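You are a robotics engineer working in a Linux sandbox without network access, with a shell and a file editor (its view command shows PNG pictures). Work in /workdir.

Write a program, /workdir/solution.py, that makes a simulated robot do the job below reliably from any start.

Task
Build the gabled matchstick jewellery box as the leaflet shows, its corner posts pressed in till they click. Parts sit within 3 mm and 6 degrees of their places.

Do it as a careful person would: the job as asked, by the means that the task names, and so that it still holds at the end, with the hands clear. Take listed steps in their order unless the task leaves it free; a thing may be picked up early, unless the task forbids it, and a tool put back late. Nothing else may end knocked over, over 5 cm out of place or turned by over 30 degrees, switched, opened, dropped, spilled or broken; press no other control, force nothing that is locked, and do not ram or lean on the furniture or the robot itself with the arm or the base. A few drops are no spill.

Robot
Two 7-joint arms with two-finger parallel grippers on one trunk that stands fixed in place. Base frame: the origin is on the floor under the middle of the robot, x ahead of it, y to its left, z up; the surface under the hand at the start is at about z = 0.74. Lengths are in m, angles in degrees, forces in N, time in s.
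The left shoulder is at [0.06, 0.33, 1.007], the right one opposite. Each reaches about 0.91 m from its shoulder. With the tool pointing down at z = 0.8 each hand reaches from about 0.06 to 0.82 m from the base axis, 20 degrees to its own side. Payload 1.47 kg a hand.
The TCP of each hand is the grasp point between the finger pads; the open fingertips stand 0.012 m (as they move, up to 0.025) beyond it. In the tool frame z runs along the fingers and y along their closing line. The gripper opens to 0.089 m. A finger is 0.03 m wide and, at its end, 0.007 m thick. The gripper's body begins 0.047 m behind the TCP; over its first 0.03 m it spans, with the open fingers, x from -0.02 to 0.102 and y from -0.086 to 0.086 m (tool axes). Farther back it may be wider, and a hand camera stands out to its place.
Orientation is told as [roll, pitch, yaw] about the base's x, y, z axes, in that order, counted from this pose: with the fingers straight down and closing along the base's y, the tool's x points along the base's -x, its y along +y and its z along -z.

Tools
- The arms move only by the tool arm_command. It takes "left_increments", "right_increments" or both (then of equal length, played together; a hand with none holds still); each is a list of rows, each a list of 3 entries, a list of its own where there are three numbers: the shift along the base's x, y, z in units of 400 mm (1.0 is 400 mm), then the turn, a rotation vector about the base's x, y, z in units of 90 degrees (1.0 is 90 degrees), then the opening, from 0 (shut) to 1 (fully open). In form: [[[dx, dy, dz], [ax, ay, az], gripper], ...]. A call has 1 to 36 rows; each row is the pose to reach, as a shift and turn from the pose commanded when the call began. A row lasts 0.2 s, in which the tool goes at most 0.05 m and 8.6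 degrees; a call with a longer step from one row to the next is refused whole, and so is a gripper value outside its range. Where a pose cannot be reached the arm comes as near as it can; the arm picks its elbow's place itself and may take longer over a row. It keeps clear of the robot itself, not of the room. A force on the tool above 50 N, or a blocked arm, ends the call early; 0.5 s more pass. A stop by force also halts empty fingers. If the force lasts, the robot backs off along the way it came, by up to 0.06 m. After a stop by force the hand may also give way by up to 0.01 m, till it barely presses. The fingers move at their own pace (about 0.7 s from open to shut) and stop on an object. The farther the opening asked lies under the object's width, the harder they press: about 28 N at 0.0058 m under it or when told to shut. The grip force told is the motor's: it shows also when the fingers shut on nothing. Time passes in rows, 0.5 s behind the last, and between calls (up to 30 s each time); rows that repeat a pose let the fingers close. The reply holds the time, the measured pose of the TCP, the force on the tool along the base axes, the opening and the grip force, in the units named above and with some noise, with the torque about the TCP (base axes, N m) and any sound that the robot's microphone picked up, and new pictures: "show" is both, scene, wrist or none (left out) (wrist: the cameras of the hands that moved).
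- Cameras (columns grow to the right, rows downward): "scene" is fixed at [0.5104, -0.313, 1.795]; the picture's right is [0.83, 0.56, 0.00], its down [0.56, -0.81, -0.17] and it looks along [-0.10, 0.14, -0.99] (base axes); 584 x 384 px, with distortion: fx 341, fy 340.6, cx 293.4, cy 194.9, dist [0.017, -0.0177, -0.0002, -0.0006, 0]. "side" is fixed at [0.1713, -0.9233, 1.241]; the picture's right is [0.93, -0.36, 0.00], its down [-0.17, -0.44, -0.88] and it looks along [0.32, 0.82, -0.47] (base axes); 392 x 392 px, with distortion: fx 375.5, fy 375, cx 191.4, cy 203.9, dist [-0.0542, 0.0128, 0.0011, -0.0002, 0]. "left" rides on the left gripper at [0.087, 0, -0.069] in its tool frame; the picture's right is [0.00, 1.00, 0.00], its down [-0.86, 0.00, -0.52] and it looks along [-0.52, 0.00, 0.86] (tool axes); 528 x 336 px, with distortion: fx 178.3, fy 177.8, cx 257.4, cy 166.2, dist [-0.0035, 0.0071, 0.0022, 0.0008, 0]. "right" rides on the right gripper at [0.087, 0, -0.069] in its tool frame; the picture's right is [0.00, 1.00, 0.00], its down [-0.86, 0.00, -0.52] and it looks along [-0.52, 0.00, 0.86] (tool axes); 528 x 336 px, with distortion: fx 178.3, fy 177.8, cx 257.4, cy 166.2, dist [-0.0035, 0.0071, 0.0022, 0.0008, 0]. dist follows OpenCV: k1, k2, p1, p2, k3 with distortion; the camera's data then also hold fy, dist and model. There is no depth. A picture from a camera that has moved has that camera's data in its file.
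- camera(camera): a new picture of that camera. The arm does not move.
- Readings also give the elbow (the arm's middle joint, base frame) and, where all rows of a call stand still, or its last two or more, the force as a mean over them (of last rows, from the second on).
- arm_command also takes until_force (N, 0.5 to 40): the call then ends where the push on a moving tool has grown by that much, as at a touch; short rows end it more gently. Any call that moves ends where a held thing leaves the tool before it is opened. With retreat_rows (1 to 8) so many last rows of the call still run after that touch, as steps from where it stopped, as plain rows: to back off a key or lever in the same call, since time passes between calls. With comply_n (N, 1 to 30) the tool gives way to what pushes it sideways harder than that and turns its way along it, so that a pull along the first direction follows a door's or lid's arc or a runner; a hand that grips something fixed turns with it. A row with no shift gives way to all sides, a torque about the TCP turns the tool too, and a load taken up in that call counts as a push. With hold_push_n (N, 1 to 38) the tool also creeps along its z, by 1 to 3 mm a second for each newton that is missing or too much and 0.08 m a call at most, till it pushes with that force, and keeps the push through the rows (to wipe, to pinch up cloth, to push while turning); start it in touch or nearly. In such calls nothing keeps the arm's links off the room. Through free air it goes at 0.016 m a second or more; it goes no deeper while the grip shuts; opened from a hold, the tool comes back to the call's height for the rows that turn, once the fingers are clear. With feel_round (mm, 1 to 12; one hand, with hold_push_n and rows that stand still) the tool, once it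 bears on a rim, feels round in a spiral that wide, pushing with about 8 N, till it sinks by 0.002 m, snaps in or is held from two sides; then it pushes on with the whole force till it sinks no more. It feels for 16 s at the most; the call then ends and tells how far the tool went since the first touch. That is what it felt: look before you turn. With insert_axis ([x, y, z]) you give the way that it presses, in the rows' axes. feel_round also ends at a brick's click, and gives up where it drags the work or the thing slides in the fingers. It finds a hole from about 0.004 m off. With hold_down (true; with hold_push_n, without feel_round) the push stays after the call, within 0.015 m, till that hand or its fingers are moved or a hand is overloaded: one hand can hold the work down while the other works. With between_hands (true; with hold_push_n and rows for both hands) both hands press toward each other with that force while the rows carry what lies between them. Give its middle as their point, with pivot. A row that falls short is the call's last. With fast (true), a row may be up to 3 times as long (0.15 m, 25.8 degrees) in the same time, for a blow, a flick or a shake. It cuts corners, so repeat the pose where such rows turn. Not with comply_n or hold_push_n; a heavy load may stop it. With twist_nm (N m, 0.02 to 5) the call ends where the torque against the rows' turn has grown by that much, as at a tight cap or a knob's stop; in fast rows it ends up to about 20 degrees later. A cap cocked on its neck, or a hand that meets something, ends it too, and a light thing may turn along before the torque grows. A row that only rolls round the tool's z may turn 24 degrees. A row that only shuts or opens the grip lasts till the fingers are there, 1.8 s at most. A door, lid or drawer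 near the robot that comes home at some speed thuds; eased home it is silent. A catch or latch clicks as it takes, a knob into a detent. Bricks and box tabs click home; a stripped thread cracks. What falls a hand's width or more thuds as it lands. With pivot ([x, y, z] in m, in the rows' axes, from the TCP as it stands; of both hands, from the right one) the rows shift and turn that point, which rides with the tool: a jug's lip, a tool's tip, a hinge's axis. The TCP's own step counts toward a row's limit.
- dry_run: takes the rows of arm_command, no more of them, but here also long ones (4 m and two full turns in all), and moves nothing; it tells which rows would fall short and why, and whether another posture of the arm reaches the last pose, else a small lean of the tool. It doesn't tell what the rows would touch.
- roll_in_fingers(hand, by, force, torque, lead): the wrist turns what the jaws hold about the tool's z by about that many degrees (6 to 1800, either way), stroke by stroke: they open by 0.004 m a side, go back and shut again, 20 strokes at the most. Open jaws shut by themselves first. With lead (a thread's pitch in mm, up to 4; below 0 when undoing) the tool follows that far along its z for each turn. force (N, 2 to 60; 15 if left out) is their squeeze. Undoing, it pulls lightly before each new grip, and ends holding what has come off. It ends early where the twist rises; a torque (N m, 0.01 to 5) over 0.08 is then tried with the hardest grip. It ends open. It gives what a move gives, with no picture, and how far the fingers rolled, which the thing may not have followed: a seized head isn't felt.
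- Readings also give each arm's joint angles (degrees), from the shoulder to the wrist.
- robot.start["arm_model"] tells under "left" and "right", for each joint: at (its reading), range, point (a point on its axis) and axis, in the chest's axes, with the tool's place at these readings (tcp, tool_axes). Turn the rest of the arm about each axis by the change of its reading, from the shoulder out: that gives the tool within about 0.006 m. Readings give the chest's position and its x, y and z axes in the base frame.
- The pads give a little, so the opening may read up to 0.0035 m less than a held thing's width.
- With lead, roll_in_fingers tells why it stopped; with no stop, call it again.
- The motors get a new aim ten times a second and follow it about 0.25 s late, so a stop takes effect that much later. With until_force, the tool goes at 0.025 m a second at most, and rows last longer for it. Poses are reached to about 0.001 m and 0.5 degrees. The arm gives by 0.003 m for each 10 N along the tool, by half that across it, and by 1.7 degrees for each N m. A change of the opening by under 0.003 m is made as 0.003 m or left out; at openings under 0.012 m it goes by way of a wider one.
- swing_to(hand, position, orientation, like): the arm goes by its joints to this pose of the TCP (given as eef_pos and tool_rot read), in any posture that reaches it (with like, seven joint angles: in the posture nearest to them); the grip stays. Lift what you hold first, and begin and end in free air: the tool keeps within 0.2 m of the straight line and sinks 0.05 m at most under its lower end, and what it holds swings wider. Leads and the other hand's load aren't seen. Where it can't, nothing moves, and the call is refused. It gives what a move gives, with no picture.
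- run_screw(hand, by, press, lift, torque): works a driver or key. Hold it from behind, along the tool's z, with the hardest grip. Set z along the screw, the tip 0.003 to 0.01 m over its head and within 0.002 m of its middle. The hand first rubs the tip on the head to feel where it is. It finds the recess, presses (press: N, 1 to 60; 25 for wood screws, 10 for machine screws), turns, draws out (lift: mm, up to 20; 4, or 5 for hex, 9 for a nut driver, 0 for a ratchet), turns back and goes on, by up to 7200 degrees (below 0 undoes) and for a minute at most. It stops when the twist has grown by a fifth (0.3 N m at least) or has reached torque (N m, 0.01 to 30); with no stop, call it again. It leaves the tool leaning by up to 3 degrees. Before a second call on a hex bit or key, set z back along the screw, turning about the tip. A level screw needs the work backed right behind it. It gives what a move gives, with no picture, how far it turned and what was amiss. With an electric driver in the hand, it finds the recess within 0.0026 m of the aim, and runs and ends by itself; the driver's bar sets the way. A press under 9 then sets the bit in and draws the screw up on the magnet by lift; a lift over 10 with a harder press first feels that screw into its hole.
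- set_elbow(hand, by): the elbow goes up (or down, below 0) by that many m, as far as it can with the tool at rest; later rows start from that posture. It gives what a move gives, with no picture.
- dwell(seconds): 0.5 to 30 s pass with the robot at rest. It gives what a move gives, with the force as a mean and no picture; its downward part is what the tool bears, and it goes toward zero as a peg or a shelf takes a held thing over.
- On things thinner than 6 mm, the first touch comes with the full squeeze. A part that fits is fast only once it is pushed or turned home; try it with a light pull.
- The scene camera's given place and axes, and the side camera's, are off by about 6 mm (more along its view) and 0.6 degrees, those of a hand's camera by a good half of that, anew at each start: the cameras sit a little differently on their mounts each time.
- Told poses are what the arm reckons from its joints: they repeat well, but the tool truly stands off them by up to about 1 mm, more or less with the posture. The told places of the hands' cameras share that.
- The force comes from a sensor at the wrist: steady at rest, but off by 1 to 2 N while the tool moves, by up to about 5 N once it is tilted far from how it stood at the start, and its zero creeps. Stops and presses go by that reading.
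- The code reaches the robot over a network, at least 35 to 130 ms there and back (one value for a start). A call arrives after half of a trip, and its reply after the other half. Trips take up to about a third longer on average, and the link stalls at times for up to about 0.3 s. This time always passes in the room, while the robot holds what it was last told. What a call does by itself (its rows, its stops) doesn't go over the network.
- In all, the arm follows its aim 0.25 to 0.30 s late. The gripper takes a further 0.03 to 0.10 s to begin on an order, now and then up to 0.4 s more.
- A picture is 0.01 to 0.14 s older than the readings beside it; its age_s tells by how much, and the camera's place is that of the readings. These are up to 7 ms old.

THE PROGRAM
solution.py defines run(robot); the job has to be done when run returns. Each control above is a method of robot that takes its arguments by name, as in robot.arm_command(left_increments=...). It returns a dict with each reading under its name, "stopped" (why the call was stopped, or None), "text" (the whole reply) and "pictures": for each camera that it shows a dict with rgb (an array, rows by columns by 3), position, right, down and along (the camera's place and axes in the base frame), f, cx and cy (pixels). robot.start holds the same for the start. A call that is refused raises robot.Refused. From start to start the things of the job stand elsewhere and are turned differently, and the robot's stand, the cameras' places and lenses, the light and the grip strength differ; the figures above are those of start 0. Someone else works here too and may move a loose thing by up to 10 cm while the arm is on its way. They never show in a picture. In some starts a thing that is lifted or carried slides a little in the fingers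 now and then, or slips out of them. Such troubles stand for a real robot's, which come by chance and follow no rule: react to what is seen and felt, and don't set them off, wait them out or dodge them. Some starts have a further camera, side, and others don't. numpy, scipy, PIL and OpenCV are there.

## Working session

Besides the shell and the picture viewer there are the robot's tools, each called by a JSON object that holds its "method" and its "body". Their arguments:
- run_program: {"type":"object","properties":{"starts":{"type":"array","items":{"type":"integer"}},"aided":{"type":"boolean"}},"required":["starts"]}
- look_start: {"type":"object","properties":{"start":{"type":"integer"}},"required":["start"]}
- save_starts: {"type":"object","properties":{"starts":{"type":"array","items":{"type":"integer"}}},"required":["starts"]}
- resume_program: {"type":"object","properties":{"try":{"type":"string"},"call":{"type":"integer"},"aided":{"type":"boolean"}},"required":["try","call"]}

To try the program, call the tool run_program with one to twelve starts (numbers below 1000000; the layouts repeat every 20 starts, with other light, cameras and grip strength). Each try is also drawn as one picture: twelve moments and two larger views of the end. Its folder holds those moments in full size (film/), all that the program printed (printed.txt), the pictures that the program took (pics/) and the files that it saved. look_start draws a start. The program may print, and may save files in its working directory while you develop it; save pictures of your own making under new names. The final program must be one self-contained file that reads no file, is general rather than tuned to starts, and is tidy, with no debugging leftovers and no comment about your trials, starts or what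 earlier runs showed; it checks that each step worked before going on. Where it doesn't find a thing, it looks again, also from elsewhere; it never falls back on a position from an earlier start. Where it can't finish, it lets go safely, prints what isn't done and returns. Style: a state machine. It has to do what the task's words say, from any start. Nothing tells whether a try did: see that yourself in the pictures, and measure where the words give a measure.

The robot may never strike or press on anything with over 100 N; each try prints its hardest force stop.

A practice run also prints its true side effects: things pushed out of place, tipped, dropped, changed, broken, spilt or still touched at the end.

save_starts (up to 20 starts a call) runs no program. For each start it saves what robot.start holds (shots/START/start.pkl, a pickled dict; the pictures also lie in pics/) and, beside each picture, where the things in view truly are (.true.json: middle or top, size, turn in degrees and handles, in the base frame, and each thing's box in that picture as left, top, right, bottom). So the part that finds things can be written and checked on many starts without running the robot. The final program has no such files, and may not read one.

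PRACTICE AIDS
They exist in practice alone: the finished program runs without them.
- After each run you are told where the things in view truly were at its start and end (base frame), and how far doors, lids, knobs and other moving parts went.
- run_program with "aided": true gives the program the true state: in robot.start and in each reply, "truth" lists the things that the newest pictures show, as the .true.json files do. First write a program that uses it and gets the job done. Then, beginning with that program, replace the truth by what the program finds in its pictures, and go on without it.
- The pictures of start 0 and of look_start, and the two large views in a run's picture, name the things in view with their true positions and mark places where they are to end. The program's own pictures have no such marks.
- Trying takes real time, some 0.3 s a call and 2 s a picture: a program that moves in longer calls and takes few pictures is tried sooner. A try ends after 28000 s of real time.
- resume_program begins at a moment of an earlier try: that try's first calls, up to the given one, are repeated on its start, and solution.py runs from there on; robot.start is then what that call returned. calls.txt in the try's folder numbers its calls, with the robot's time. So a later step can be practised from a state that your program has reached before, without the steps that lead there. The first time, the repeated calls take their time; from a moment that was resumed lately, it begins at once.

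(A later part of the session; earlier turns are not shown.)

{"method": "run_program", "body": {"starts": [312,314,316,318,321,323,325,327], "aided": false}}

```text
start 312: the program ran to its end; ended at 1662 s after 1064 calls; force stops 0; side effects: none; picture: runs/035_start312/film.png
truly, at the start (base frame, m): ring cushion middle [0.414, -0.12, 0.763], turned 3.0 degrees; earring dish middle [0.367, -0.22, 0.763], turned -2.0 degrees; earring dish middle [0.462, -0.365, 0.763], turned 115.0 degrees; long wall middle [0.627, 0.295, 0.788], turned -90.0 degrees; long wall middle [0.58, 0.295, 0.788], turned -90.0 degrees; end wall middle [0.533, 0.35, 0.788], turned -90.0 degrees; end wall middle [0.533, 0.24, 0.788], turned -90.0 degrees; lid board middle [0.412, 0.025, 0.769], turned -90.0 degrees; gable end middle [0.432, 0.3, 0.778], turned -90.0 degrees; gable end middle [0.484, 0.3, 0.778], turned 90.0 degrees; roof panel middle [0.487, -0.2, 0.762], turned -90.0 degrees; roof panel middle [0.599, -0.2, 0.762], turned 90.0 degrees; ridge middle [0.644, -0.349, 0.769], turned -4.0 degrees; finial middle [0.321, -0.273, 0.747], turned -96.0 degrees; finial middle [0.548, -0.369, 0.762], turned 6.0 degrees; corner post middle [0.373, 0.395, 0.794], turned -90.0 degrees
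truly, at the end (base frame, m): ring cushion middle [0.568, 0.026, 0.769], turned 90.0 degrees; earring dish middle [0.568, -0.022, 0.769], turned -90.0 degrees; earring dish middle [0.568, 0.072, 0.769], turned 90.0 degrees; long wall middle [0.611, 0.025, 0.804], turned -90.0 degrees; long wall middle [0.525, 0.025, 0.804], turned -90.0 degrees; end wall middle [0.569, 0.105, 0.804], turned -180.0 degrees; end wall middle [0.569, -0.055, 0.804], turned 0.0 degrees; lid board middle [0.567, 0.026, 0.857], turned -90.0 degrees; gable end middle [0.567, 0.1, 0.874], turned 180.0 degrees; gable end middle [0.568, -0.048, 0.874], turned 1.0 degrees; roof panel middle [0.53, 0.027, 0.877], turned -90.0 degrees; roof panel middle [0.605, 0.026, 0.877], turned 90.0 degrees; ridge middle [0.567, 0.027, 0.905], turned 90.0 degrees; finial middle [0.567, 0.085, 0.923], turned -83.0 degrees; finial middle [0.568, -0.03, 0.923], turned 127.0 degrees; corner post middle [0.526, 0.105, 0.8], turned -90.0 degrees

start 314: the program ran to its end; ended at 1792 s after 1126 calls; force stops 0; side effects: none; picture: runs/035_start314/film.png
truly, at the start (base frame, m): ring cushion middle [0.297, -0.173, 0.763], turned -27.0 degrees; earring dish middle [0.332, -0.257, 0.763], turned -90.0 degrees; earring dish middle [0.325, -0.346, 0.763], turned 94.0 degrees; long wall middle [0.577, 0.245, 0.788], turned -90.0 degrees; long wall middle [0.53, 0.245, 0.788], turned -90.0 degrees; end wall middle [0.483, 0.3, 0.788], turned -90.0 degrees; end wall middle [0.483, 0.19, 0.788], turned -90.0 degrees; lid board middle [0.362, -0.025, 0.769], turned -90.0 degrees; gable end middle [0.382, 0.25, 0.778], turned -90.0 degrees; gable end middle [0.434, 0.25, 0.778],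 turned 90.0 degrees; roof panel middle [0.437, -0.25, 0.762], turned -90.0 degrees; roof panel middle [0.59, -0.315, 0.762], turned -6.0 degrees; ridge middle [0.512, -0.393, 0.769], turned 0.0 degrees; finial middle [0.402, -0.351, 0.762], turned -72.0 degrees; finial middle [0.536, -0.429, 0.762], turned -4.0 degrees; corner post middle [0.323, 0.345, 0.794], turned -90.0 degrees
truly, at the end (base frame, m): ring cushion middle [0.518, -0.025, 0.769], turned -90.0 degrees; earring dish middle [0.519, -0.071, 0.769], turned 90.0 degrees; earring dish middle [0.519, 0.022, 0.769], turned 90.0 degrees; long wall middle [0.561, -0.025, 0.804], turned -90.0 degrees; long wall middle [0.476, -0.025, 0.804], turned 90.0 degrees; end wall middle [0.518, 0.055, 0.804], turned -180.0 degrees; end wall middle [0.52, -0.105, 0.804], turned 180.0 degrees; lid board middle [0.518, -0.025, 0.857], turned -90.0 degrees; gable end middle [0.518, 0.049, 0.874], turned -180.0 degrees; gable end middle [0.519, -0.099, 0.874], turned 0.0 degrees; roof panel middle [0.481, -0.025, 0.877], turned -90.0 degrees; roof panel middle [0.555, -0.025, 0.877], turned 90.0 degrees; ridge middle [0.518, -0.025, 0.905], turned 90.0 degrees; finial middle [0.518, -0.083, 0.923], turned -22.0 degrees; finial middle [0.517, 0.033, 0.923], turned 68.0 degrees; corner post middle [0.476, 0.055, 0.8], turned 0.0 degrees
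Hitch: the right hand did not get where it was sent.
Hitch: the right hand did not get where it was sent.
Hitch: the right hand did not get where it was sent.

start 316: the program ran to its end; ended at 1771 s after 1122 calls; force stops 0; side effects: none; picture: runs/035_start316/film.png
truly, at the start (base frame, m): ring cushion middle [0.355, -0.28, 0.763], turned -18.0 degrees; earring dish middle [0.273, -0.527, 0.758], turned 6.0 degrees; earring dish middle [0.276, -0.455, 0.758], turned -180.0 degrees; long wall middle [0.577, 0.145, 0.788], turned -90.0 degrees; long wall middle [0.53, 0.145, 0.788], turned -90.0 degrees; end wall middle [0.483, 0.2, 0.788], turned -90.0 degrees; end wall middle [0.483, 0.09, 0.788], turned -90.0 degrees; lid board middle [0.362, -0.125, 0.769], turned -90.0 degrees; gable end middle [0.382, 0.15, 0.778], turned -90.0 degrees; gable end middle [0.434, 0.15, 0.778], turned 90.0 degrees; roof panel middle [0.437, -0.35, 0.762], turned -90.0 degrees; roof panel middle [0.549, -0.35, 0.762], turned 90.0 degrees; ridge middle [0.604, -0.501, 0.769], turned 41.0 degrees; finial middle [0.327, -0.363, 0.762], turned 43.0 degrees; finial middle [0.334, -0.507, 0.763], turned 149.0 degrees; corner post middle [0.323, 0.245, 0.794], turned -90.0 degrees
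truly, at the end (base frame, m): ring cushion middle [0.519, -0.125, 0.769], turned -91.0 degrees; earring dish middle [0.519, -0.077, 0.769], turned -90.0 degrees; earring dish middle [0.519, -0.171, 0.769], turned -90.0 degrees; long wall middle [0.476, -0.124, 0.804], turned -90.0 degrees; long wall middle [0.561, -0.124, 0.804], turned -90.0 degrees; end wall middle [0.519, -0.045, 0.804], turned 180.0 degrees; end wall middle [0.519, -0.204, 0.804], turned 180.0 degrees; lid board middle [0.518, -0.124, 0.857], turned -90.0 degrees; gable end middle [0.518, -0.05, 0.874], turned 180.0 degrees; gable end middle [0.518, -0.199, 0.874], turned 0.0 degrees; roof panel middle [0.481, -0.124, 0.877], turned -90.0 degrees; roof panel middle [0.555, -0.124, 0.877], turned 90.0 degrees; ridge middle [0.518, -0.123, 0.905], turned 90.0 degrees; finial middle [0.518, -0.181, 0.923], turned 22.0 degrees; finial middle [0.518, -0.065, 0.923], turned -107.0 degrees; corner post middle [0.477, -0.204, 0.8], turned -90.0 degrees

start 318: the program ran to its end; ended at 1612 s after 1110 calls; force stops 0; side effects: none; picture: runs/035_start318/film.png
truly, at the start (base frame, m): ring cushion middle [0.389, -0.209, 0.763], turned 35.0 degrees; earring dish middle [0.556, -0.417, 0.763], turned 104.0 degrees; earring dish middle [0.432, -0.354, 0.763], turned 22.0 degrees; long wall middle [0.677, 0.245, 0.788], turned -90.0 degrees; long wall middle [0.63, 0.245, 0.788], turned -90.0 degrees; end wall middle [0.583, 0.3, 0.788], turned -90.0 degrees; end wall middle [0.583, 0.19, 0.788], turned -90.0 degrees; lid board middle [0.469, -0.014, 0.769], turned 92.0 degrees; gable end middle [0.482, 0.25, 0.778], turned -90.0 degrees; gable end middle [0.534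, 0.25, 0.778], turned 90.0 degrees; roof panel middle [0.537, -0.25, 0.762], turned -90.0 degrees; roof panel middle [0.634, -0.222, 0.762], turned 87.0 degrees; ridge middle [0.64, -0.387, 0.769], turned 65.0 degrees; finial middle [0.493, -0.418, 0.762], turned 50.0 degrees; finial middle [0.552, -0.149, 0.762], turned 107.0 degrees; corner post middle [0.423, 0.345, 0.794], turned -90.0 degrees
truly, at the end (base frame, m): ring cushion middle [0.618, -0.025, 0.769], turned 90.0 degrees; earring dish middle [0.618, 0.022, 0.769], turned 90.0 degrees; earring dish middle [0.619, -0.072, 0.769], turned 90.0 degrees; long wall middle [0.661, -0.026, 0.804], turned -90.0 degrees; long wall middle [0.576, -0.026, 0.804], turned 90.0 degrees; end wall middle [0.618, 0.055, 0.804], turned -180.0 degrees; end wall middle [0.62, -0.106, 0.804], turned 0.0 degrees; lid board middle [0.618, -0.026, 0.857], turned 90.0 degrees; gable end middle [0.618, 0.048, 0.874], turned -180.0 degrees; gable end middle [0.619, -0.1, 0.874], turned 0.0 degrees; roof panel middle [0.581, -0.026, 0.877], turned -90.0 degrees; roof panel middle [0.656, -0.026, 0.877], turned 90.0 degrees; ridge middle [0.618, -0.026, 0.905], turned -90.0 degrees; finial middle [0.618, 0.032, 0.923], turned -156.0 degrees; finial middle [0.618, -0.084, 0.923], turned 158.0 degrees; corner post middle [0.577, -0.105, 0.8], turned -90.0 degrees

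start 321: the program ran to its end; ended at 1600 s after 1061 calls; force stops 0; side effects: none; picture: runs/035_start321/film.png
truly, at the start (base frame, m): ring cushion middle [0.491, -0.068, 0.763], turned -80.0 degrees; earring dish middle [0.505, -0.145, 0.763], turned -108.0 degrees; earring dish middle [0.482, -0.227, 0.763], turned -90.0 degrees; long wall middle [0.727, 0.345, 0.788], turned -90.0 degrees; long wall middle [0.68, 0.345, 0.788], turned -90.0 degrees; end wall middle [0.633, 0.4, 0.788], turned -90.0 degrees; end wall middle [0.633, 0.29, 0.788], turned -90.0 degrees; lid board middle [0.512, 0.075, 0.769], turned -90.0 degrees; gable end middle [0.532, 0.35, 0.778], turned -90.0 degrees; gable end middle [0.584, 0.35, 0.778], turned 90.0 degrees; roof panel middle [0.587, -0.15, 0.762], turned -90.0 degrees; roof panel middle [0.699, -0.15, 0.762], turned 90.0 degrees; ridge middle [0.715, -0.296, 0.769], turned 37.0 degrees; finial middle [0.583, -0.365, 0.747], turned -177.0 degrees; finial middle [0.475, -0.292, 0.762], turned -83.0 degrees; corner post middle [0.473, 0.445, 0.794], turned -90.0 degrees
truly, at the end (base frame, m): ring cushion middle [0.669, 0.075, 0.769], turned -90.0 degrees; earring dish middle [0.669, 0.028, 0.769], turned -90.0 degrees; earring dish middle [0.669, 0.122, 0.769], turned -90.0 degrees; long wall middle [0.712, 0.075, 0.804], turned -90.0 degrees; long wall middle [0.626, 0.075, 0.804], turned 90.0 degrees; end wall middle [0.67, -0.005, 0.804], turned -180.0 degrees; end wall middle [0.669, 0.155, 0.804], turned -180.0 degrees; lid board middle [0.669, 0.075, 0.857], turned -89.0 degrees; gable end middle [0.668, 0.149, 0.874], turned -179.0 degrees; gable end middle [0.671, 0.001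, 0.874], turned 1.0 degrees; roof panel middle [0.632, 0.074, 0.877], turned -89.0 degrees; roof panel middle [0.707, 0.074, 0.877], turned 91.0 degrees; ridge middle [0.67, 0.075, 0.905], turned 91.0 degrees; finial middle [0.671, 0.017, 0.923], turned 68.0 degrees; finial middle [0.669, 0.133, 0.923], turned 100.0 degrees; corner post middle [0.711, 0.155, 0.8], turned 180.0 degrees

start 323: the program ran to its end; ended at 1873 s after 1155 calls; force stops 0; side effects: none; picture: runs/035_start323/film.png
truly, at the start (base frame, m): ring cushion middle [0.386, -0.393, 0.76], turned -175.0 degrees; earring dish middle [0.345, -0.197, 0.763], turned -156.0 degrees; earring dish middle [0.349, -0.267, 0.763], turned -73.0 degrees; long wall middle [0.627, 0.295, 0.788], turned -90.0 degrees; long wall middle [0.58, 0.295, 0.788], turned -90.0 degrees; end wall middle [0.533, 0.35, 0.788], turned -90.0 degrees; end wall middle [0.533, 0.24, 0.788], turned -90.0 degrees; lid board middle [0.393, 0.001, 0.769], turned 102.0 degrees; gable end middle [0.432, 0.3, 0.778], turned -90.0 degrees; gable end middle [0.484, 0.3, 0.778], turned 90.0 degrees; roof panel middle [0.487, -0.2, 0.762], turned -90.0 degrees; roof panel middle [0.613, -0.193, 0.762], turned -110.0 degrees; ridge middle [0.608, -0.346, 0.769], turned 160.0 degrees; finial middle [0.454, -0.297, 0.762], turned -76.0 degrees; finial middle [0.423, -0.152, 0.762], turned -82.0 degrees; corner post middle [0.373, 0.395, 0.794], turned -90.0 degrees
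truly, at the end (base frame, m): ring cushion middle [0.568, 0.025, 0.769], turned -90.0 degrees; earring dish middle [0.569, 0.072, 0.769], turned 90.0 degrees; earring dish middle [0.569, -0.022, 0.769], turned -90.0 degrees; long wall middle [0.611, 0.025, 0.804], turned -90.0 degrees; long wall middle [0.526, 0.025, 0.804], turned 90.0 degrees; end wall middle [0.569, 0.105, 0.804], turned -180.0 degrees; end wall middle [0.569, -0.054, 0.804], turned 0.0 degrees; lid board middle [0.569, 0.025, 0.857], turned 90.0 degrees; gable end middle [0.569, 0.098, 0.874], turned -180.0 degrees; gable end middle [0.569, -0.049, 0.874], turned 0.0 degrees; roof panel middle [0.607, 0.024, 0.877], turned 90.0 degrees; roof panel middle [0.532, 0.024, 0.877], turned -90.0 degrees; ridge middle [0.57, 0.025, 0.905], turned -90.0 degrees; finial middle [0.57, 0.083, 0.923], turned -91.0 degrees; finial middle [0.57, -0.034, 0.923], turned 66.0 degrees; corner post middle [0.526, 0.105, 0.8], turned -90.0 degrees
Hitch: the post has left the fingers.
Hitch: the cushion has left the fingers.
Hitch: the end wall has left the fingers.

start 325: the program ran to its end; ended at 2013 s after 1262 calls; force stops 0; side effects: none; picture: runs/035_start325/film.png
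truly, at the start (base frame, m): ring cushion middle [0.317, -0.13, 0.763], turned 149.0 degrees; earring dish middle [0.332, -0.207, 0.763], turned -90.0 degrees; earring dish middle [0.332, -0.277, 0.763], turned -90.0 degrees; long wall middle [0.577, 0.295, 0.788], turned -90.0 degrees; long wall middle [0.53, 0.295, 0.788], turned -90.0 degrees; end wall middle [0.483, 0.35, 0.788], turned -90.0 degrees; end wall middle [0.483, 0.24, 0.788], turned -90.0 degrees; lid board middle [0.362, 0.025, 0.769], turned -90.0 degrees; gable end middle [0.382, 0.3, 0.778], turned -90.0 degrees; gable end middle [0.434, 0.3, 0.778], turned 90.0 degrees; roof panel middle [0.437, -0.2, 0.762], turned -90.0 degrees; roof panel middle [0.549, -0.2, 0.762], turned 90.0 degrees; ridge middle [0.561, -0.345, 0.769], turned -154.0 degrees; finial middle [0.385, -0.35, 0.762], turned 130.0 degrees; finial middle [0.458, -0.355, 0.762], turned -142.0 degrees; corner post middle [0.323, 0.395, 0.794], turned -90.0 degrees
truly, at the end (base frame, m): ring cushion middle [0.519, 0.024, 0.769], turned 90.0 degrees; earring dish middle [0.519, 0.072, 0.769], turned -90.0 degrees; earring dish middle [0.519, -0.022, 0.769], turned 90.0 degrees; long wall middle [0.561, 0.025, 0.804], turned -90.0 degrees; long wall middle [0.476, 0.024, 0.804], turned 90.0 degrees; end wall middle [0.519, 0.104, 0.804], turned -179.0 degrees; end wall middle [0.519, -0.056, 0.804], turned 0.0 degrees; lid board middle [0.519, 0.024, 0.857], turned -90.0 degrees; gable end middle [0.519, -0.05, 0.874], turned 0.0 degrees; gable end middle [0.519, 0.098, 0.874], turned 180.0 degrees; roof panel middle [0.481, 0.024, 0.877], turned -90.0 degrees; roof panel middle [0.556, 0.024, 0.877], turned 90.0 degrees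; ridge middle [0.519, 0.024, 0.905], turned -90.0 degrees; finial middle [0.519, -0.034, 0.923], turned -158.0 degrees; finial middle [0.519, 0.082, 0.923], turned -145.0 degrees; corner post middle [0.476, 0.105, 0.8], turned 0.0 degrees
Hitch: the post has left the fingers.
Hitch: the gable has left the fingers.

start 327: the program ran to its end; ended at 1763 s after 1132 calls; force stops 0; side effects: none; picture: runs/035_start327/film.png
truly, at the start (base frame, m): ring cushion middle [0.382, -0.183, 0.763], turned -90.0 degrees; earring dish middle [0.49, -0.381, 0.763], turned -84.0 degrees; earring dish middle [0.382, -0.327, 0.763], turned -90.0 degrees; long wall middle [0.627, 0.245, 0.788], turned -90.0 degrees; long wall middle [0.58, 0.245, 0.788], turned -90.0 degrees; end wall middle [0.533, 0.3, 0.788], turned -90.0 degrees; end wall middle [0.533, 0.19, 0.788], turned -90.0 degrees; lid board middle [0.412, -0.025, 0.769], turned -90.0 degrees; gable end middle [0.432, 0.25, 0.778], turned -90.0 degrees; gable end middle [0.484, 0.25, 0.778], turned 90.0 degrees; roof panel middle [0.53, -0.25, 0.762], turned -90.0 degrees; roof panel middle [0.64, -0.259, 0.762], turned 89.0 degrees; ridge middle [0.635, -0.405, 0.769], turned -141.0 degrees; finial middle [0.425, -0.404, 0.762], turned 127.0 degrees; finial middle [0.512, -0.463, 0.747], turned 175.0 degrees; corner post middle [0.373, 0.345, 0.794], turned -90.0 degrees
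truly, at the end (base frame, m): ring cushion middle [0.569, -0.025, 0.769], turned -90.0 degrees; earring dish middle [0.569, -0.073, 0.769], turned -90.0 degrees; earring dish middle [0.569, 0.021, 0.769], turned -90.0 degrees; long wall middle [0.611, -0.025, 0.804], turned -90.0 degrees; long wall middle [0.526, -0.026, 0.804], turned 90.0 degrees; end wall middle [0.57, -0.105, 0.804], turned 1.0 degrees; end wall middle [0.569, 0.055, 0.804], turned -180.0 degrees; lid board middle [0.568, -0.025, 0.857], turned -90.0 degrees; gable end middle [0.568, 0.049, 0.874], turned -180.0 degrees; gable end middle [0.568, -0.099, 0.874], turned 0.0 degrees; roof panel middle [0.531, -0.026, 0.877], turned -90.0 degrees; roof panel middle [0.606, -0.024, 0.877], turned 90.0 degrees; ridge middle [0.568, -0.025, 0.905], turned -90.0 degrees; finial middle [0.568, 0.033, 0.923], turned 82.0 degrees; finial middle [0.568, -0.083, 0.923], turned 158.0 degrees; corner post middle [0.527, -0.105, 0.8], turned 1.0 degrees
Hitch: the end wall has left the fingers.
Hitch: the finial does not sit in its place.
```

View /workdir/runs/035_start327/film.png

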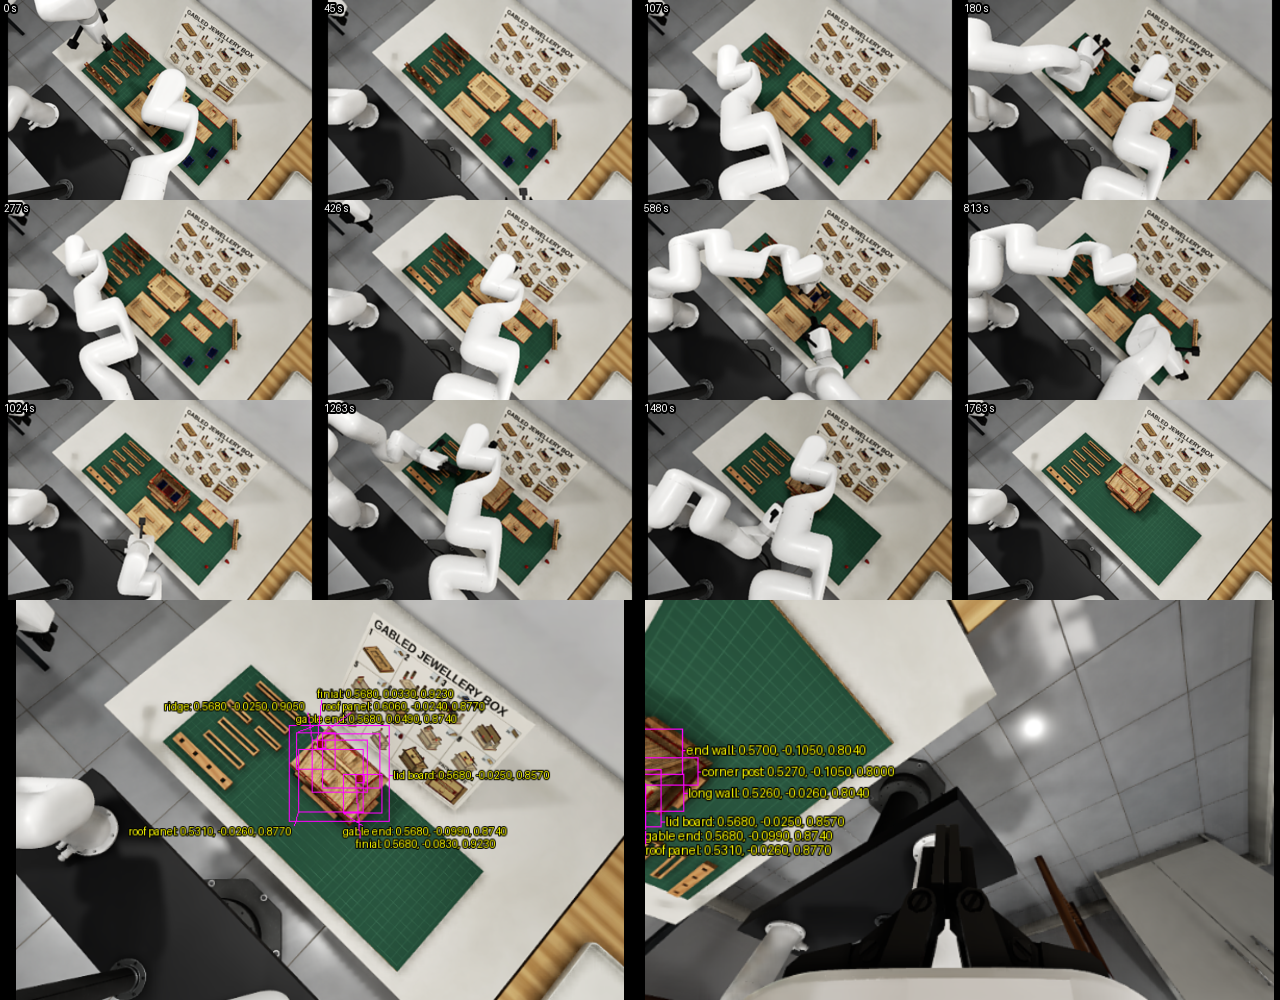

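```bash
cd /workdir; ls runs/035_start314; grep -n -i "short\|refus\|blocked\|stop" runs/035_start314/calls.txt | grep -v "until\|stopped: None" | head -20; head -5 runs/035_start314/calls.txt | cut -c1-300
```

```text
calls.txt
film
film.png
pics
printed.txt
solution.py
1 2.4 s swing_to
2 4.5 s swing_to
3 6.9 s swing_to
4 9.0 s swing_to
5 9.1 s camera
```

```bash
cd /workdir && cat src/40_arm.py
```

```text
# --------------------------------------------------------------------------
# The arms.
# --------------------------------------------------------------------------

DOWNWARD = np.diag([-1.0, 1.0, -1.0])
FULL_OPENING = 89.0
ARM_RADII = np.r_[[90] * 6, 80, 75, 75, 65, 55, [50] * 4]
FIRM, SLID = np.array([0.6, 0.8, 0.7, 0.3, 0.4, 0.4]), np.array([1.5, 0.8, 1.5, 0.3, 1.5, 0.4])


class Hitch(Exception):
    """A step did not go as planned."""


class Balked(Hitch):
    """An arm did not get where it was sent."""


class Lost(Hitch):
    """The board is not where it was thought to be."""


def pointing(yaw, lean=0.0):
    """Tool axes: straight down, leant about the closing line, then turned about the vertical."""
    return turn(EZ * yaw) @ turn(EY * lean) @ DOWNWARD


class Gripper(Shape):
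    """The gripper at one opening, in the tool's frame."""

    def __init__(self, width):
        half = width / 2
        self.tip = tip = np.sqrt(55 ** 2 - (half - 9) ** 2) - 30
        link = np.array([(4, -40), (13, -22), (48, -66), (48, -80), (4, -62)]) + (half, tip)
        fingers = mirrored([box(16, (half, half + 7), (tip - 8, tip), HAND),
                            box(16, (half, half + 13), (tip - 40, tip - 8), HAND)], 1)
        palm = [[(x, y, z), (-x, y, z), (-x, -y, z), (x, -y, z)] for x, y, z in ((20, 50, -47), (38, 55, -85))]
        bulk = mirrored([prism(link, 0, (-12, 12), HAND)], 1)
        bulk += [Solid(*palm, HAND), box(38, 55, (-150, -85), HAND), box((-58, -35), 15, (-122, -80), HAND)]
        camera = prism([(37, -130), (37, -114), (80, -62), (108, -76), (100, -100)], 1, (-14, 14), HAND)
        super().__init__(fingers + bulk + [camera])
        self.from_camera = Shape(fingers + bulk)
        self.tips = np.array([(x, side * y, tip - rise) for x in (-16, -8, 0, 8, 16) for side in (1, -1)
                              for y, rise in ((half, 0), (half + 7, 0), (half + 13, 8))])
        self.fingers = np.vstack([s.skin(5) for s in fingers])
        self.bulk = np.vstack([s.skin(12) for s in bulk + [camera]])


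@functools.cache
def gripper_at(width):
    return Gripper(width)


def gripper(width):
    return gripper_at(round(float(np.clip(width, 0, FULL_OPENING))))


class Chain:
    """Kinematics of one arm, for many postures at once."""

    def __init__(self, start, name):
        model = start["arm_model"][name]
        chest = pose(np.array(start["chest position"]) * 1000, np.array(start["chest axes"]).T)
        self.at = np.array(model["at"])
        self.limits = np.array(model["range"])
        self.points = carry(chest, np.array(model["point"]) * 1000)
        self.axes = unit(np.array(model["axis"]) @ chest[:3, :3].T)
        self.tool = chest @ pose(np.array(model["tcp"]) * 1000,
                                 Rotation.from_matrix(np.array(model["tool_axes"]).T).as_matrix())
        self.shoulder = self.points[0]

    def forward(self, joints):
        """Tool poses, and points and axes of the joints."""
        joints = np.atleast_2d(joints)
        turns = Rotation.from_rotvec(((joints - self.at)[..., None] * self.axes).reshape(-1, 3), degrees=True)
        links = np.tile(np.eye(4), (len(joints), 7, 1, 1))
        links[..., :3, :3] = turns.as_matrix().reshape(-1, 7, 3, 3)
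        links[..., :3, 3] = self.points - np.einsum("njab,jb->nja", links[..., :3, :3], self.points)
        for j in range(1, 7):
            links[:, j] = links[:, j - 1] @ links[:, j]
        points = np.einsum("njab,jb->nja", links[..., :3, :3], self.points) + links[..., :3, 3]
        return links[:, 6] @ self.tool, points, np.einsum("njab,jb->nja", links[..., :3, :3], self.axes)

    def solve(self, tools, seeds=None, rounds=30):
        """Joints near the seeds (else with the elbow up) for these tool poses, and whether they reach them."""
        tools = np.reshape(tools, (-1, 4, 4))
        if seeds is None:
            toward = tools[:, :3, 3] - 250 * tools[:, :3, 2] - self.shoulder
            joints = np.tile([0.0, 25.0, 0.0, 100.0, 0.0, 55.0, 0.0], (len(tools), 1))
            joints[:, 0] = np.degrees(np.arctan2(toward[:, 1], toward[:, 0])) * self.axes[0, 2]
            now, _, axes = self.forward(joints)
            side = np.cross(now[:, :3, 1], tools[:, :3, 1])
            joints[:, 6] = np.degrees(np.arctan2(np.sum(side * axes[:, 6], 1),
                                                 np.sum(now[:, :3, 1] * tools[:, :3, 1], 1)))
            freedom = np.array([1, 1, 0.05, 1, 1, 1, 1])
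        else:
            joints = np.array(np.broadcast_to(seeds, (len(tools), 7)), float)
            joints[:, 3] = np.maximum(joints[:, 3], 26)
            freedom = np.ones(7)
        for _ in range(rounds):
            now, points, axes = self.forward(joints)
            missing = Rotation.from_matrix(tools[:, :3, :3] @ now[:, :3, :3].transpose(0, 2, 1)).as_rotvec()
            error = np.c_[tools[:, :3, 3] - now[:, :3, 3], 300 * missing]
            size = np.linalg.norm(error, axis=1)
            if size.max() < 0.05:
                break
            slopes = np.concatenate([np.cross(axes, now[:, None, :3, 3] - points), 300 * axes], 2) * freedom[:, None]
            damped = slopes.transpose(0, 2, 1) @ slopes + 60 * np.eye(6)
            change = (slopes @ np.linalg.solve(damped, error[..., None]))[..., 0] * freedom
            joints += np.degrees(change * np.minimum(1, 0.35 / (np.abs(change).max(1, keepdims=True) + 1e-9)))
        if seeds is None:
            joints[:, 6] = (joints[:, 6] + 180) % 360 - 180
        return joints, size < 0.5

    def room(self, joints):
        """Degrees left before the nearest joint limit or the stretched elbow."""
        joints = np.atleast_2d(joints)
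        to_limits = np.minimum(joints - self.limits[:, 0], self.limits[:, 1] - joints).min(1)
        return np.minimum(to_limits, joints[:, 3] - 23)

    def off_pedestals(self, joints):
        """The gap between the gripper and the pedestals on which the arms stand, or the wrist and the other one."""
        tools, wrists, _ = self.forward(joints)
        points = carry_all(tools, np.array([(0, 0, 0), (0, 0, -100), (45, 0, -85), (0, 0, -190)]))
        points[..., 1] = np.abs(points[..., 1])
        offsets = np.hstack([points - np.abs(self.shoulder), wrists[:, 5:] - self.shoulder * (1, -1, 1)])
        offsets[..., 2] = np.maximum(offsets[..., 2] - 60, 0)
        return (np.linalg.norm(offsets, axis=-1) - ([145] * 4 + [245] * 2)).min(1)

    def balls(self, joints, width=None):
        """Centres and radii of balls that enclose the arm and, if its opening is given, the gripper."""
        tools, points, _ = self.forward(joints)
        solids = [] if width is None else gripper(width).solids
        links = [np.linspace(points[:, a], points[:, b], 4, axis=1) for a, b in ((1, 3), (3, 5), (5, 6))]
        riding = np.array([EZ * -190, EZ * -235, EZ * -275] + [solid.middle for solid in solids])
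        return np.concatenate(links + [carry_all(tools, riding)], 1), np.r_[ARM_RADII, [s.radius for s in solids]]


class Hand:
    """One arm with its gripper and camera.

    tool:    the pose that the robot reports; aim is the one it was last told
    mount:   how the camera truly sits, from its told place
    shift:   takes reported poses to where the camera last saw them to be
    in_hand: the pose of the load in the tool's frame; it is expected near `gripped`, closely so if `firm`
    """

    def __init__(self, robot, name):
        self.robot, self.name = robot, name
        self.chain = Chain(robot.start, name)
        self.mount, self.shift = np.eye(4), np.eye(4)
        self.clicks = 0
        self.read(robot.start)
        self.aim = self.tool.copy()
        self.opening = self.width
        self.camera = inverse(self.tool) @ View(robot.start["pictures"][name]).told
        self.side = np.sign(self.chain.shoulder[1])
        self.load = self.in_hand = self.gripped = self.firm = self.load_width = None
        self.tare()

    def read(self, reply):
        def reading(key):
            return np.array(reply[f"{self.name}_{key}"], float)

        axes = Rotation.from_euler("xyz", reading("tool_rot"), degrees=True).as_matrix() @ DOWNWARD
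        self.tool = pose(reading("eef_pos") * 1000, axes)
        self.joints = reading("joint angles")
        self.wrench = np.r_[reading("contact_force"), reading("moment")]
        self.width = float(reading("width")) * 1000
        self.clicks += "snap" in reply["text"] or "click" in reply["text"]
        self.reply = reply

    def tare(self):
        self.zero = self.wrench

    @property
    def force(self):
        return (self.wrench - self.zero)[:3]

    @property
    def touching(self):
        """Whether the load bears on something, or would soon be turned in the fingers by it."""
        torque = (self.wrench - self.zero)[3:]
        return self.force[2] > 2.3 or abs(torque @ self.tool[:3, 1]) > 0.12 or np.linalg.norm(torque) > 0.35

    @property
    def seen(self):
        return self.shift @ self.tool

    def tool_for(self, frame):
        """The pose to tell the robot for the load to be at this one."""
        return inverse(self.shift) @ frame @ inverse(self.in_hand)

    def outline(self):
        """Points on the gripper and on what it holds, in the tool's frame."""
        points = [gripper(self.width).fingers[::4], gripper(self.width).bulk]
        if self.load:
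            points.append(carry(self.in_hand, self.load.shape.skin))
        return np.vstack(points)

    def glide(self, *goals, opening=None, stride=40.0, rest=0, **options):
        """Moves the tool straight through the goals; False if one of the options stopped it."""
        if opening is not None:
            self.opening = float(np.clip(opening, 0, FULL_OPENING))
        path, here = [], self.aim
        for goal in goals or [self.aim]:
            shift, spin = goal[:3, 3] - here[:3, 3], turn_of(goal[:3, :3] @ here[:3, :3].T)
            count = max(int(np.ceil(max(np.linalg.norm(shift) / stride, np.linalg.norm(spin) / 8.0))), 1)
            path += [pose(here[:3, 3] + shift * s, turn(spin * s) @ here[:3, :3])
                     for s in np.arange(1, count + 1) / count]
            here = goal
        path += path[-1:] * rest
        while path:
            spins = np.array([turn_of(p[:3, :3] @ self.aim[:3, :3].T) for p in path[:36]])
            wide = np.flatnonzero(np.linalg.norm(spins, axis=1) > 160)
            count = wide[0] if len(wide) else len(spins)
            rows = [[((p[:3, 3] - self.aim[:3, 3]) / 400).tolist(), (spin / 90).tolist(), self.opening / FULL_OPENING]
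                    for p, spin in zip(path[:count], spins)]
            self.read(self.robot.arm_command(**{self.name + "_increments": rows}, **options))
            self.aim, path = path[count - 1], path[count:]
            if self.reply["stopped"] or "out of reach" in self.reply["text"]:
                self.aim = self.tool.copy()
                self.check_load()
                if not (options and self.reply["stopped"]):
                    raise Balked(f"the {self.name} hand did not get where it was sent")
                return False
        self.check_load()
        return True

    @property
    def holding(self):
        return self.load is not None and abs(self.width - self.load_width) < min(2.5, self.load_width / 2)

    def check_load(self):
        if self.load and (not self.holding or "left the tool" in self.reply["text"]):
            raise Hitch(f"the {self.load.kind.name} has left the fingers")

    def hold(self, part, plan, firm):
        """Shuts the fingers on the part; they centre it and square it between them."""
        slide = step_of(inverse(self.seen) @ part.pose @ plan.grip) * (1, 0, 1, 0, 1, 0)
        try:
            self.glide(opening=0, rest=2)
        except Balked:
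            firm = False
            self.glide(rest=3)
        TRACE("width", self.width, plan.width)
        spans = [carry(inverse(plan.grip) @ frame, region.corners)[:, 1] for axis, region, _, frame in part.kind.pinches
                 if abs(frame[:3, axis] @ plan.grip[:3, 1]) > 0.99]
        span = min(spans, key=lambda span: abs(np.ptp(span) - self.width))
        if abs(self.width - np.ptp(span)) > min(2.5, 0.7 * plan.width):
            self.set_opening(plan.pick_opening)
            raise Hitch(f"the fingers did not close on the {part.kind.name}")
        self.gripped = self.in_hand = twist(slide) @ placed(y=-(span.min() + span.max()) / 2) @ inverse(plan.grip)
        self.load, self.load_width, self.firm = part, self.width, firm

    def let_go(self, opening):
        self.load.pose = self.seen @ self.in_hand
        self.load = None
        self.glide(opening=max(opening, 14), rest=1)

    def swing(self, goal, joints):
        """Goes to the goal by the joints, in short swings; on long ones the robot may pick another posture.

        Where the robot refuses one, the tool glides that stretch instead and the result is False.
        """
        count = int(np.abs(joints - self.joints)[:6].max() // (14 if goal[2, 2] > -0.5 else 60)) + 1
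        postures = np.linspace(self.joints, joints, count + 1)[1:]
        for tool, posture in zip([*self.chain.forward(postures)[0][:-1], goal], postures):
            angles = Rotation.from_matrix(tool[:3, :3] @ DOWNWARD).as_euler("xyz", degrees=True)
            try:
                self.read(self.robot.swing_to(hand=self.name, position=(tool[:3, 3] / 1000).tolist(),
                                              orientation=angles.tolist(), like=posture.tolist()))
            except self.robot.Refused:
                with contextlib.suppress(Balked):
                    self.glide(*self.chain.forward(np.linspace(self.joints, posture, 9)[1:6])[0])
                return False
            self.aim = self.tool.copy() if self.reply["stopped"] else tool
            self.check_load()
            if self.reply["stopped"]:
                raise Hitch(f"the {self.name} hand was stopped on its way")
        return True

    def settle(self):
        self.read(self.robot.dwell(seconds=0.5))

    def set_opening(self, opening):
        if abs(opening - self.opening) > 1:
            self.glide(opening=opening, rest=1)

    def poise(self, goal):
        """Brings the tool exactly to the goal; only a move of some length, from above, lands that well."""
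        corners = carry(self.in_hand, self.load.shape.corners)
        heights = carry(goal, corners)[:, 2]
        lowest = corners[heights < heights.min() + 3]
        for _ in range(4):
            self.glide(raised(goal, 3), goal, rest=1)
            miss = np.abs(carry(self.tool, lowest) - carry(goal, lowest))[:, :2].max()
            if miss < 0.35:
                return
            self.aim = self.aim @ twist(step_of(inverse(self.aim) @ self.tool) * (0.5 if miss < 0.8 else 1))

    def lower(self, depth, stride, **options):
        """Goes straight down, or up, in rows of this length."""
        return self.glide(raised(self.aim, -depth), stride=stride, **options)

    def bear_down(self, force, rows, **options):
        """Pushes down with a steady force."""
        self.glide(rest=rows - 1, hold_push_n=force, insert_axis=[0, 0, -1], **options)
        self.aim = self.tool.copy()

    def ease(self):
        """Rises till the tool hardly pushes."""
        for _ in range(5):
            if self.force[2] < 2.5:
                return
            self.lower(-self.force[2] / 2.2, 4, rest=1)

    def withdraw(self, height):
        """Rises into free air."""
        self.lower(-height, 8, rest=1)
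        self.aim = self.tool.copy()
```

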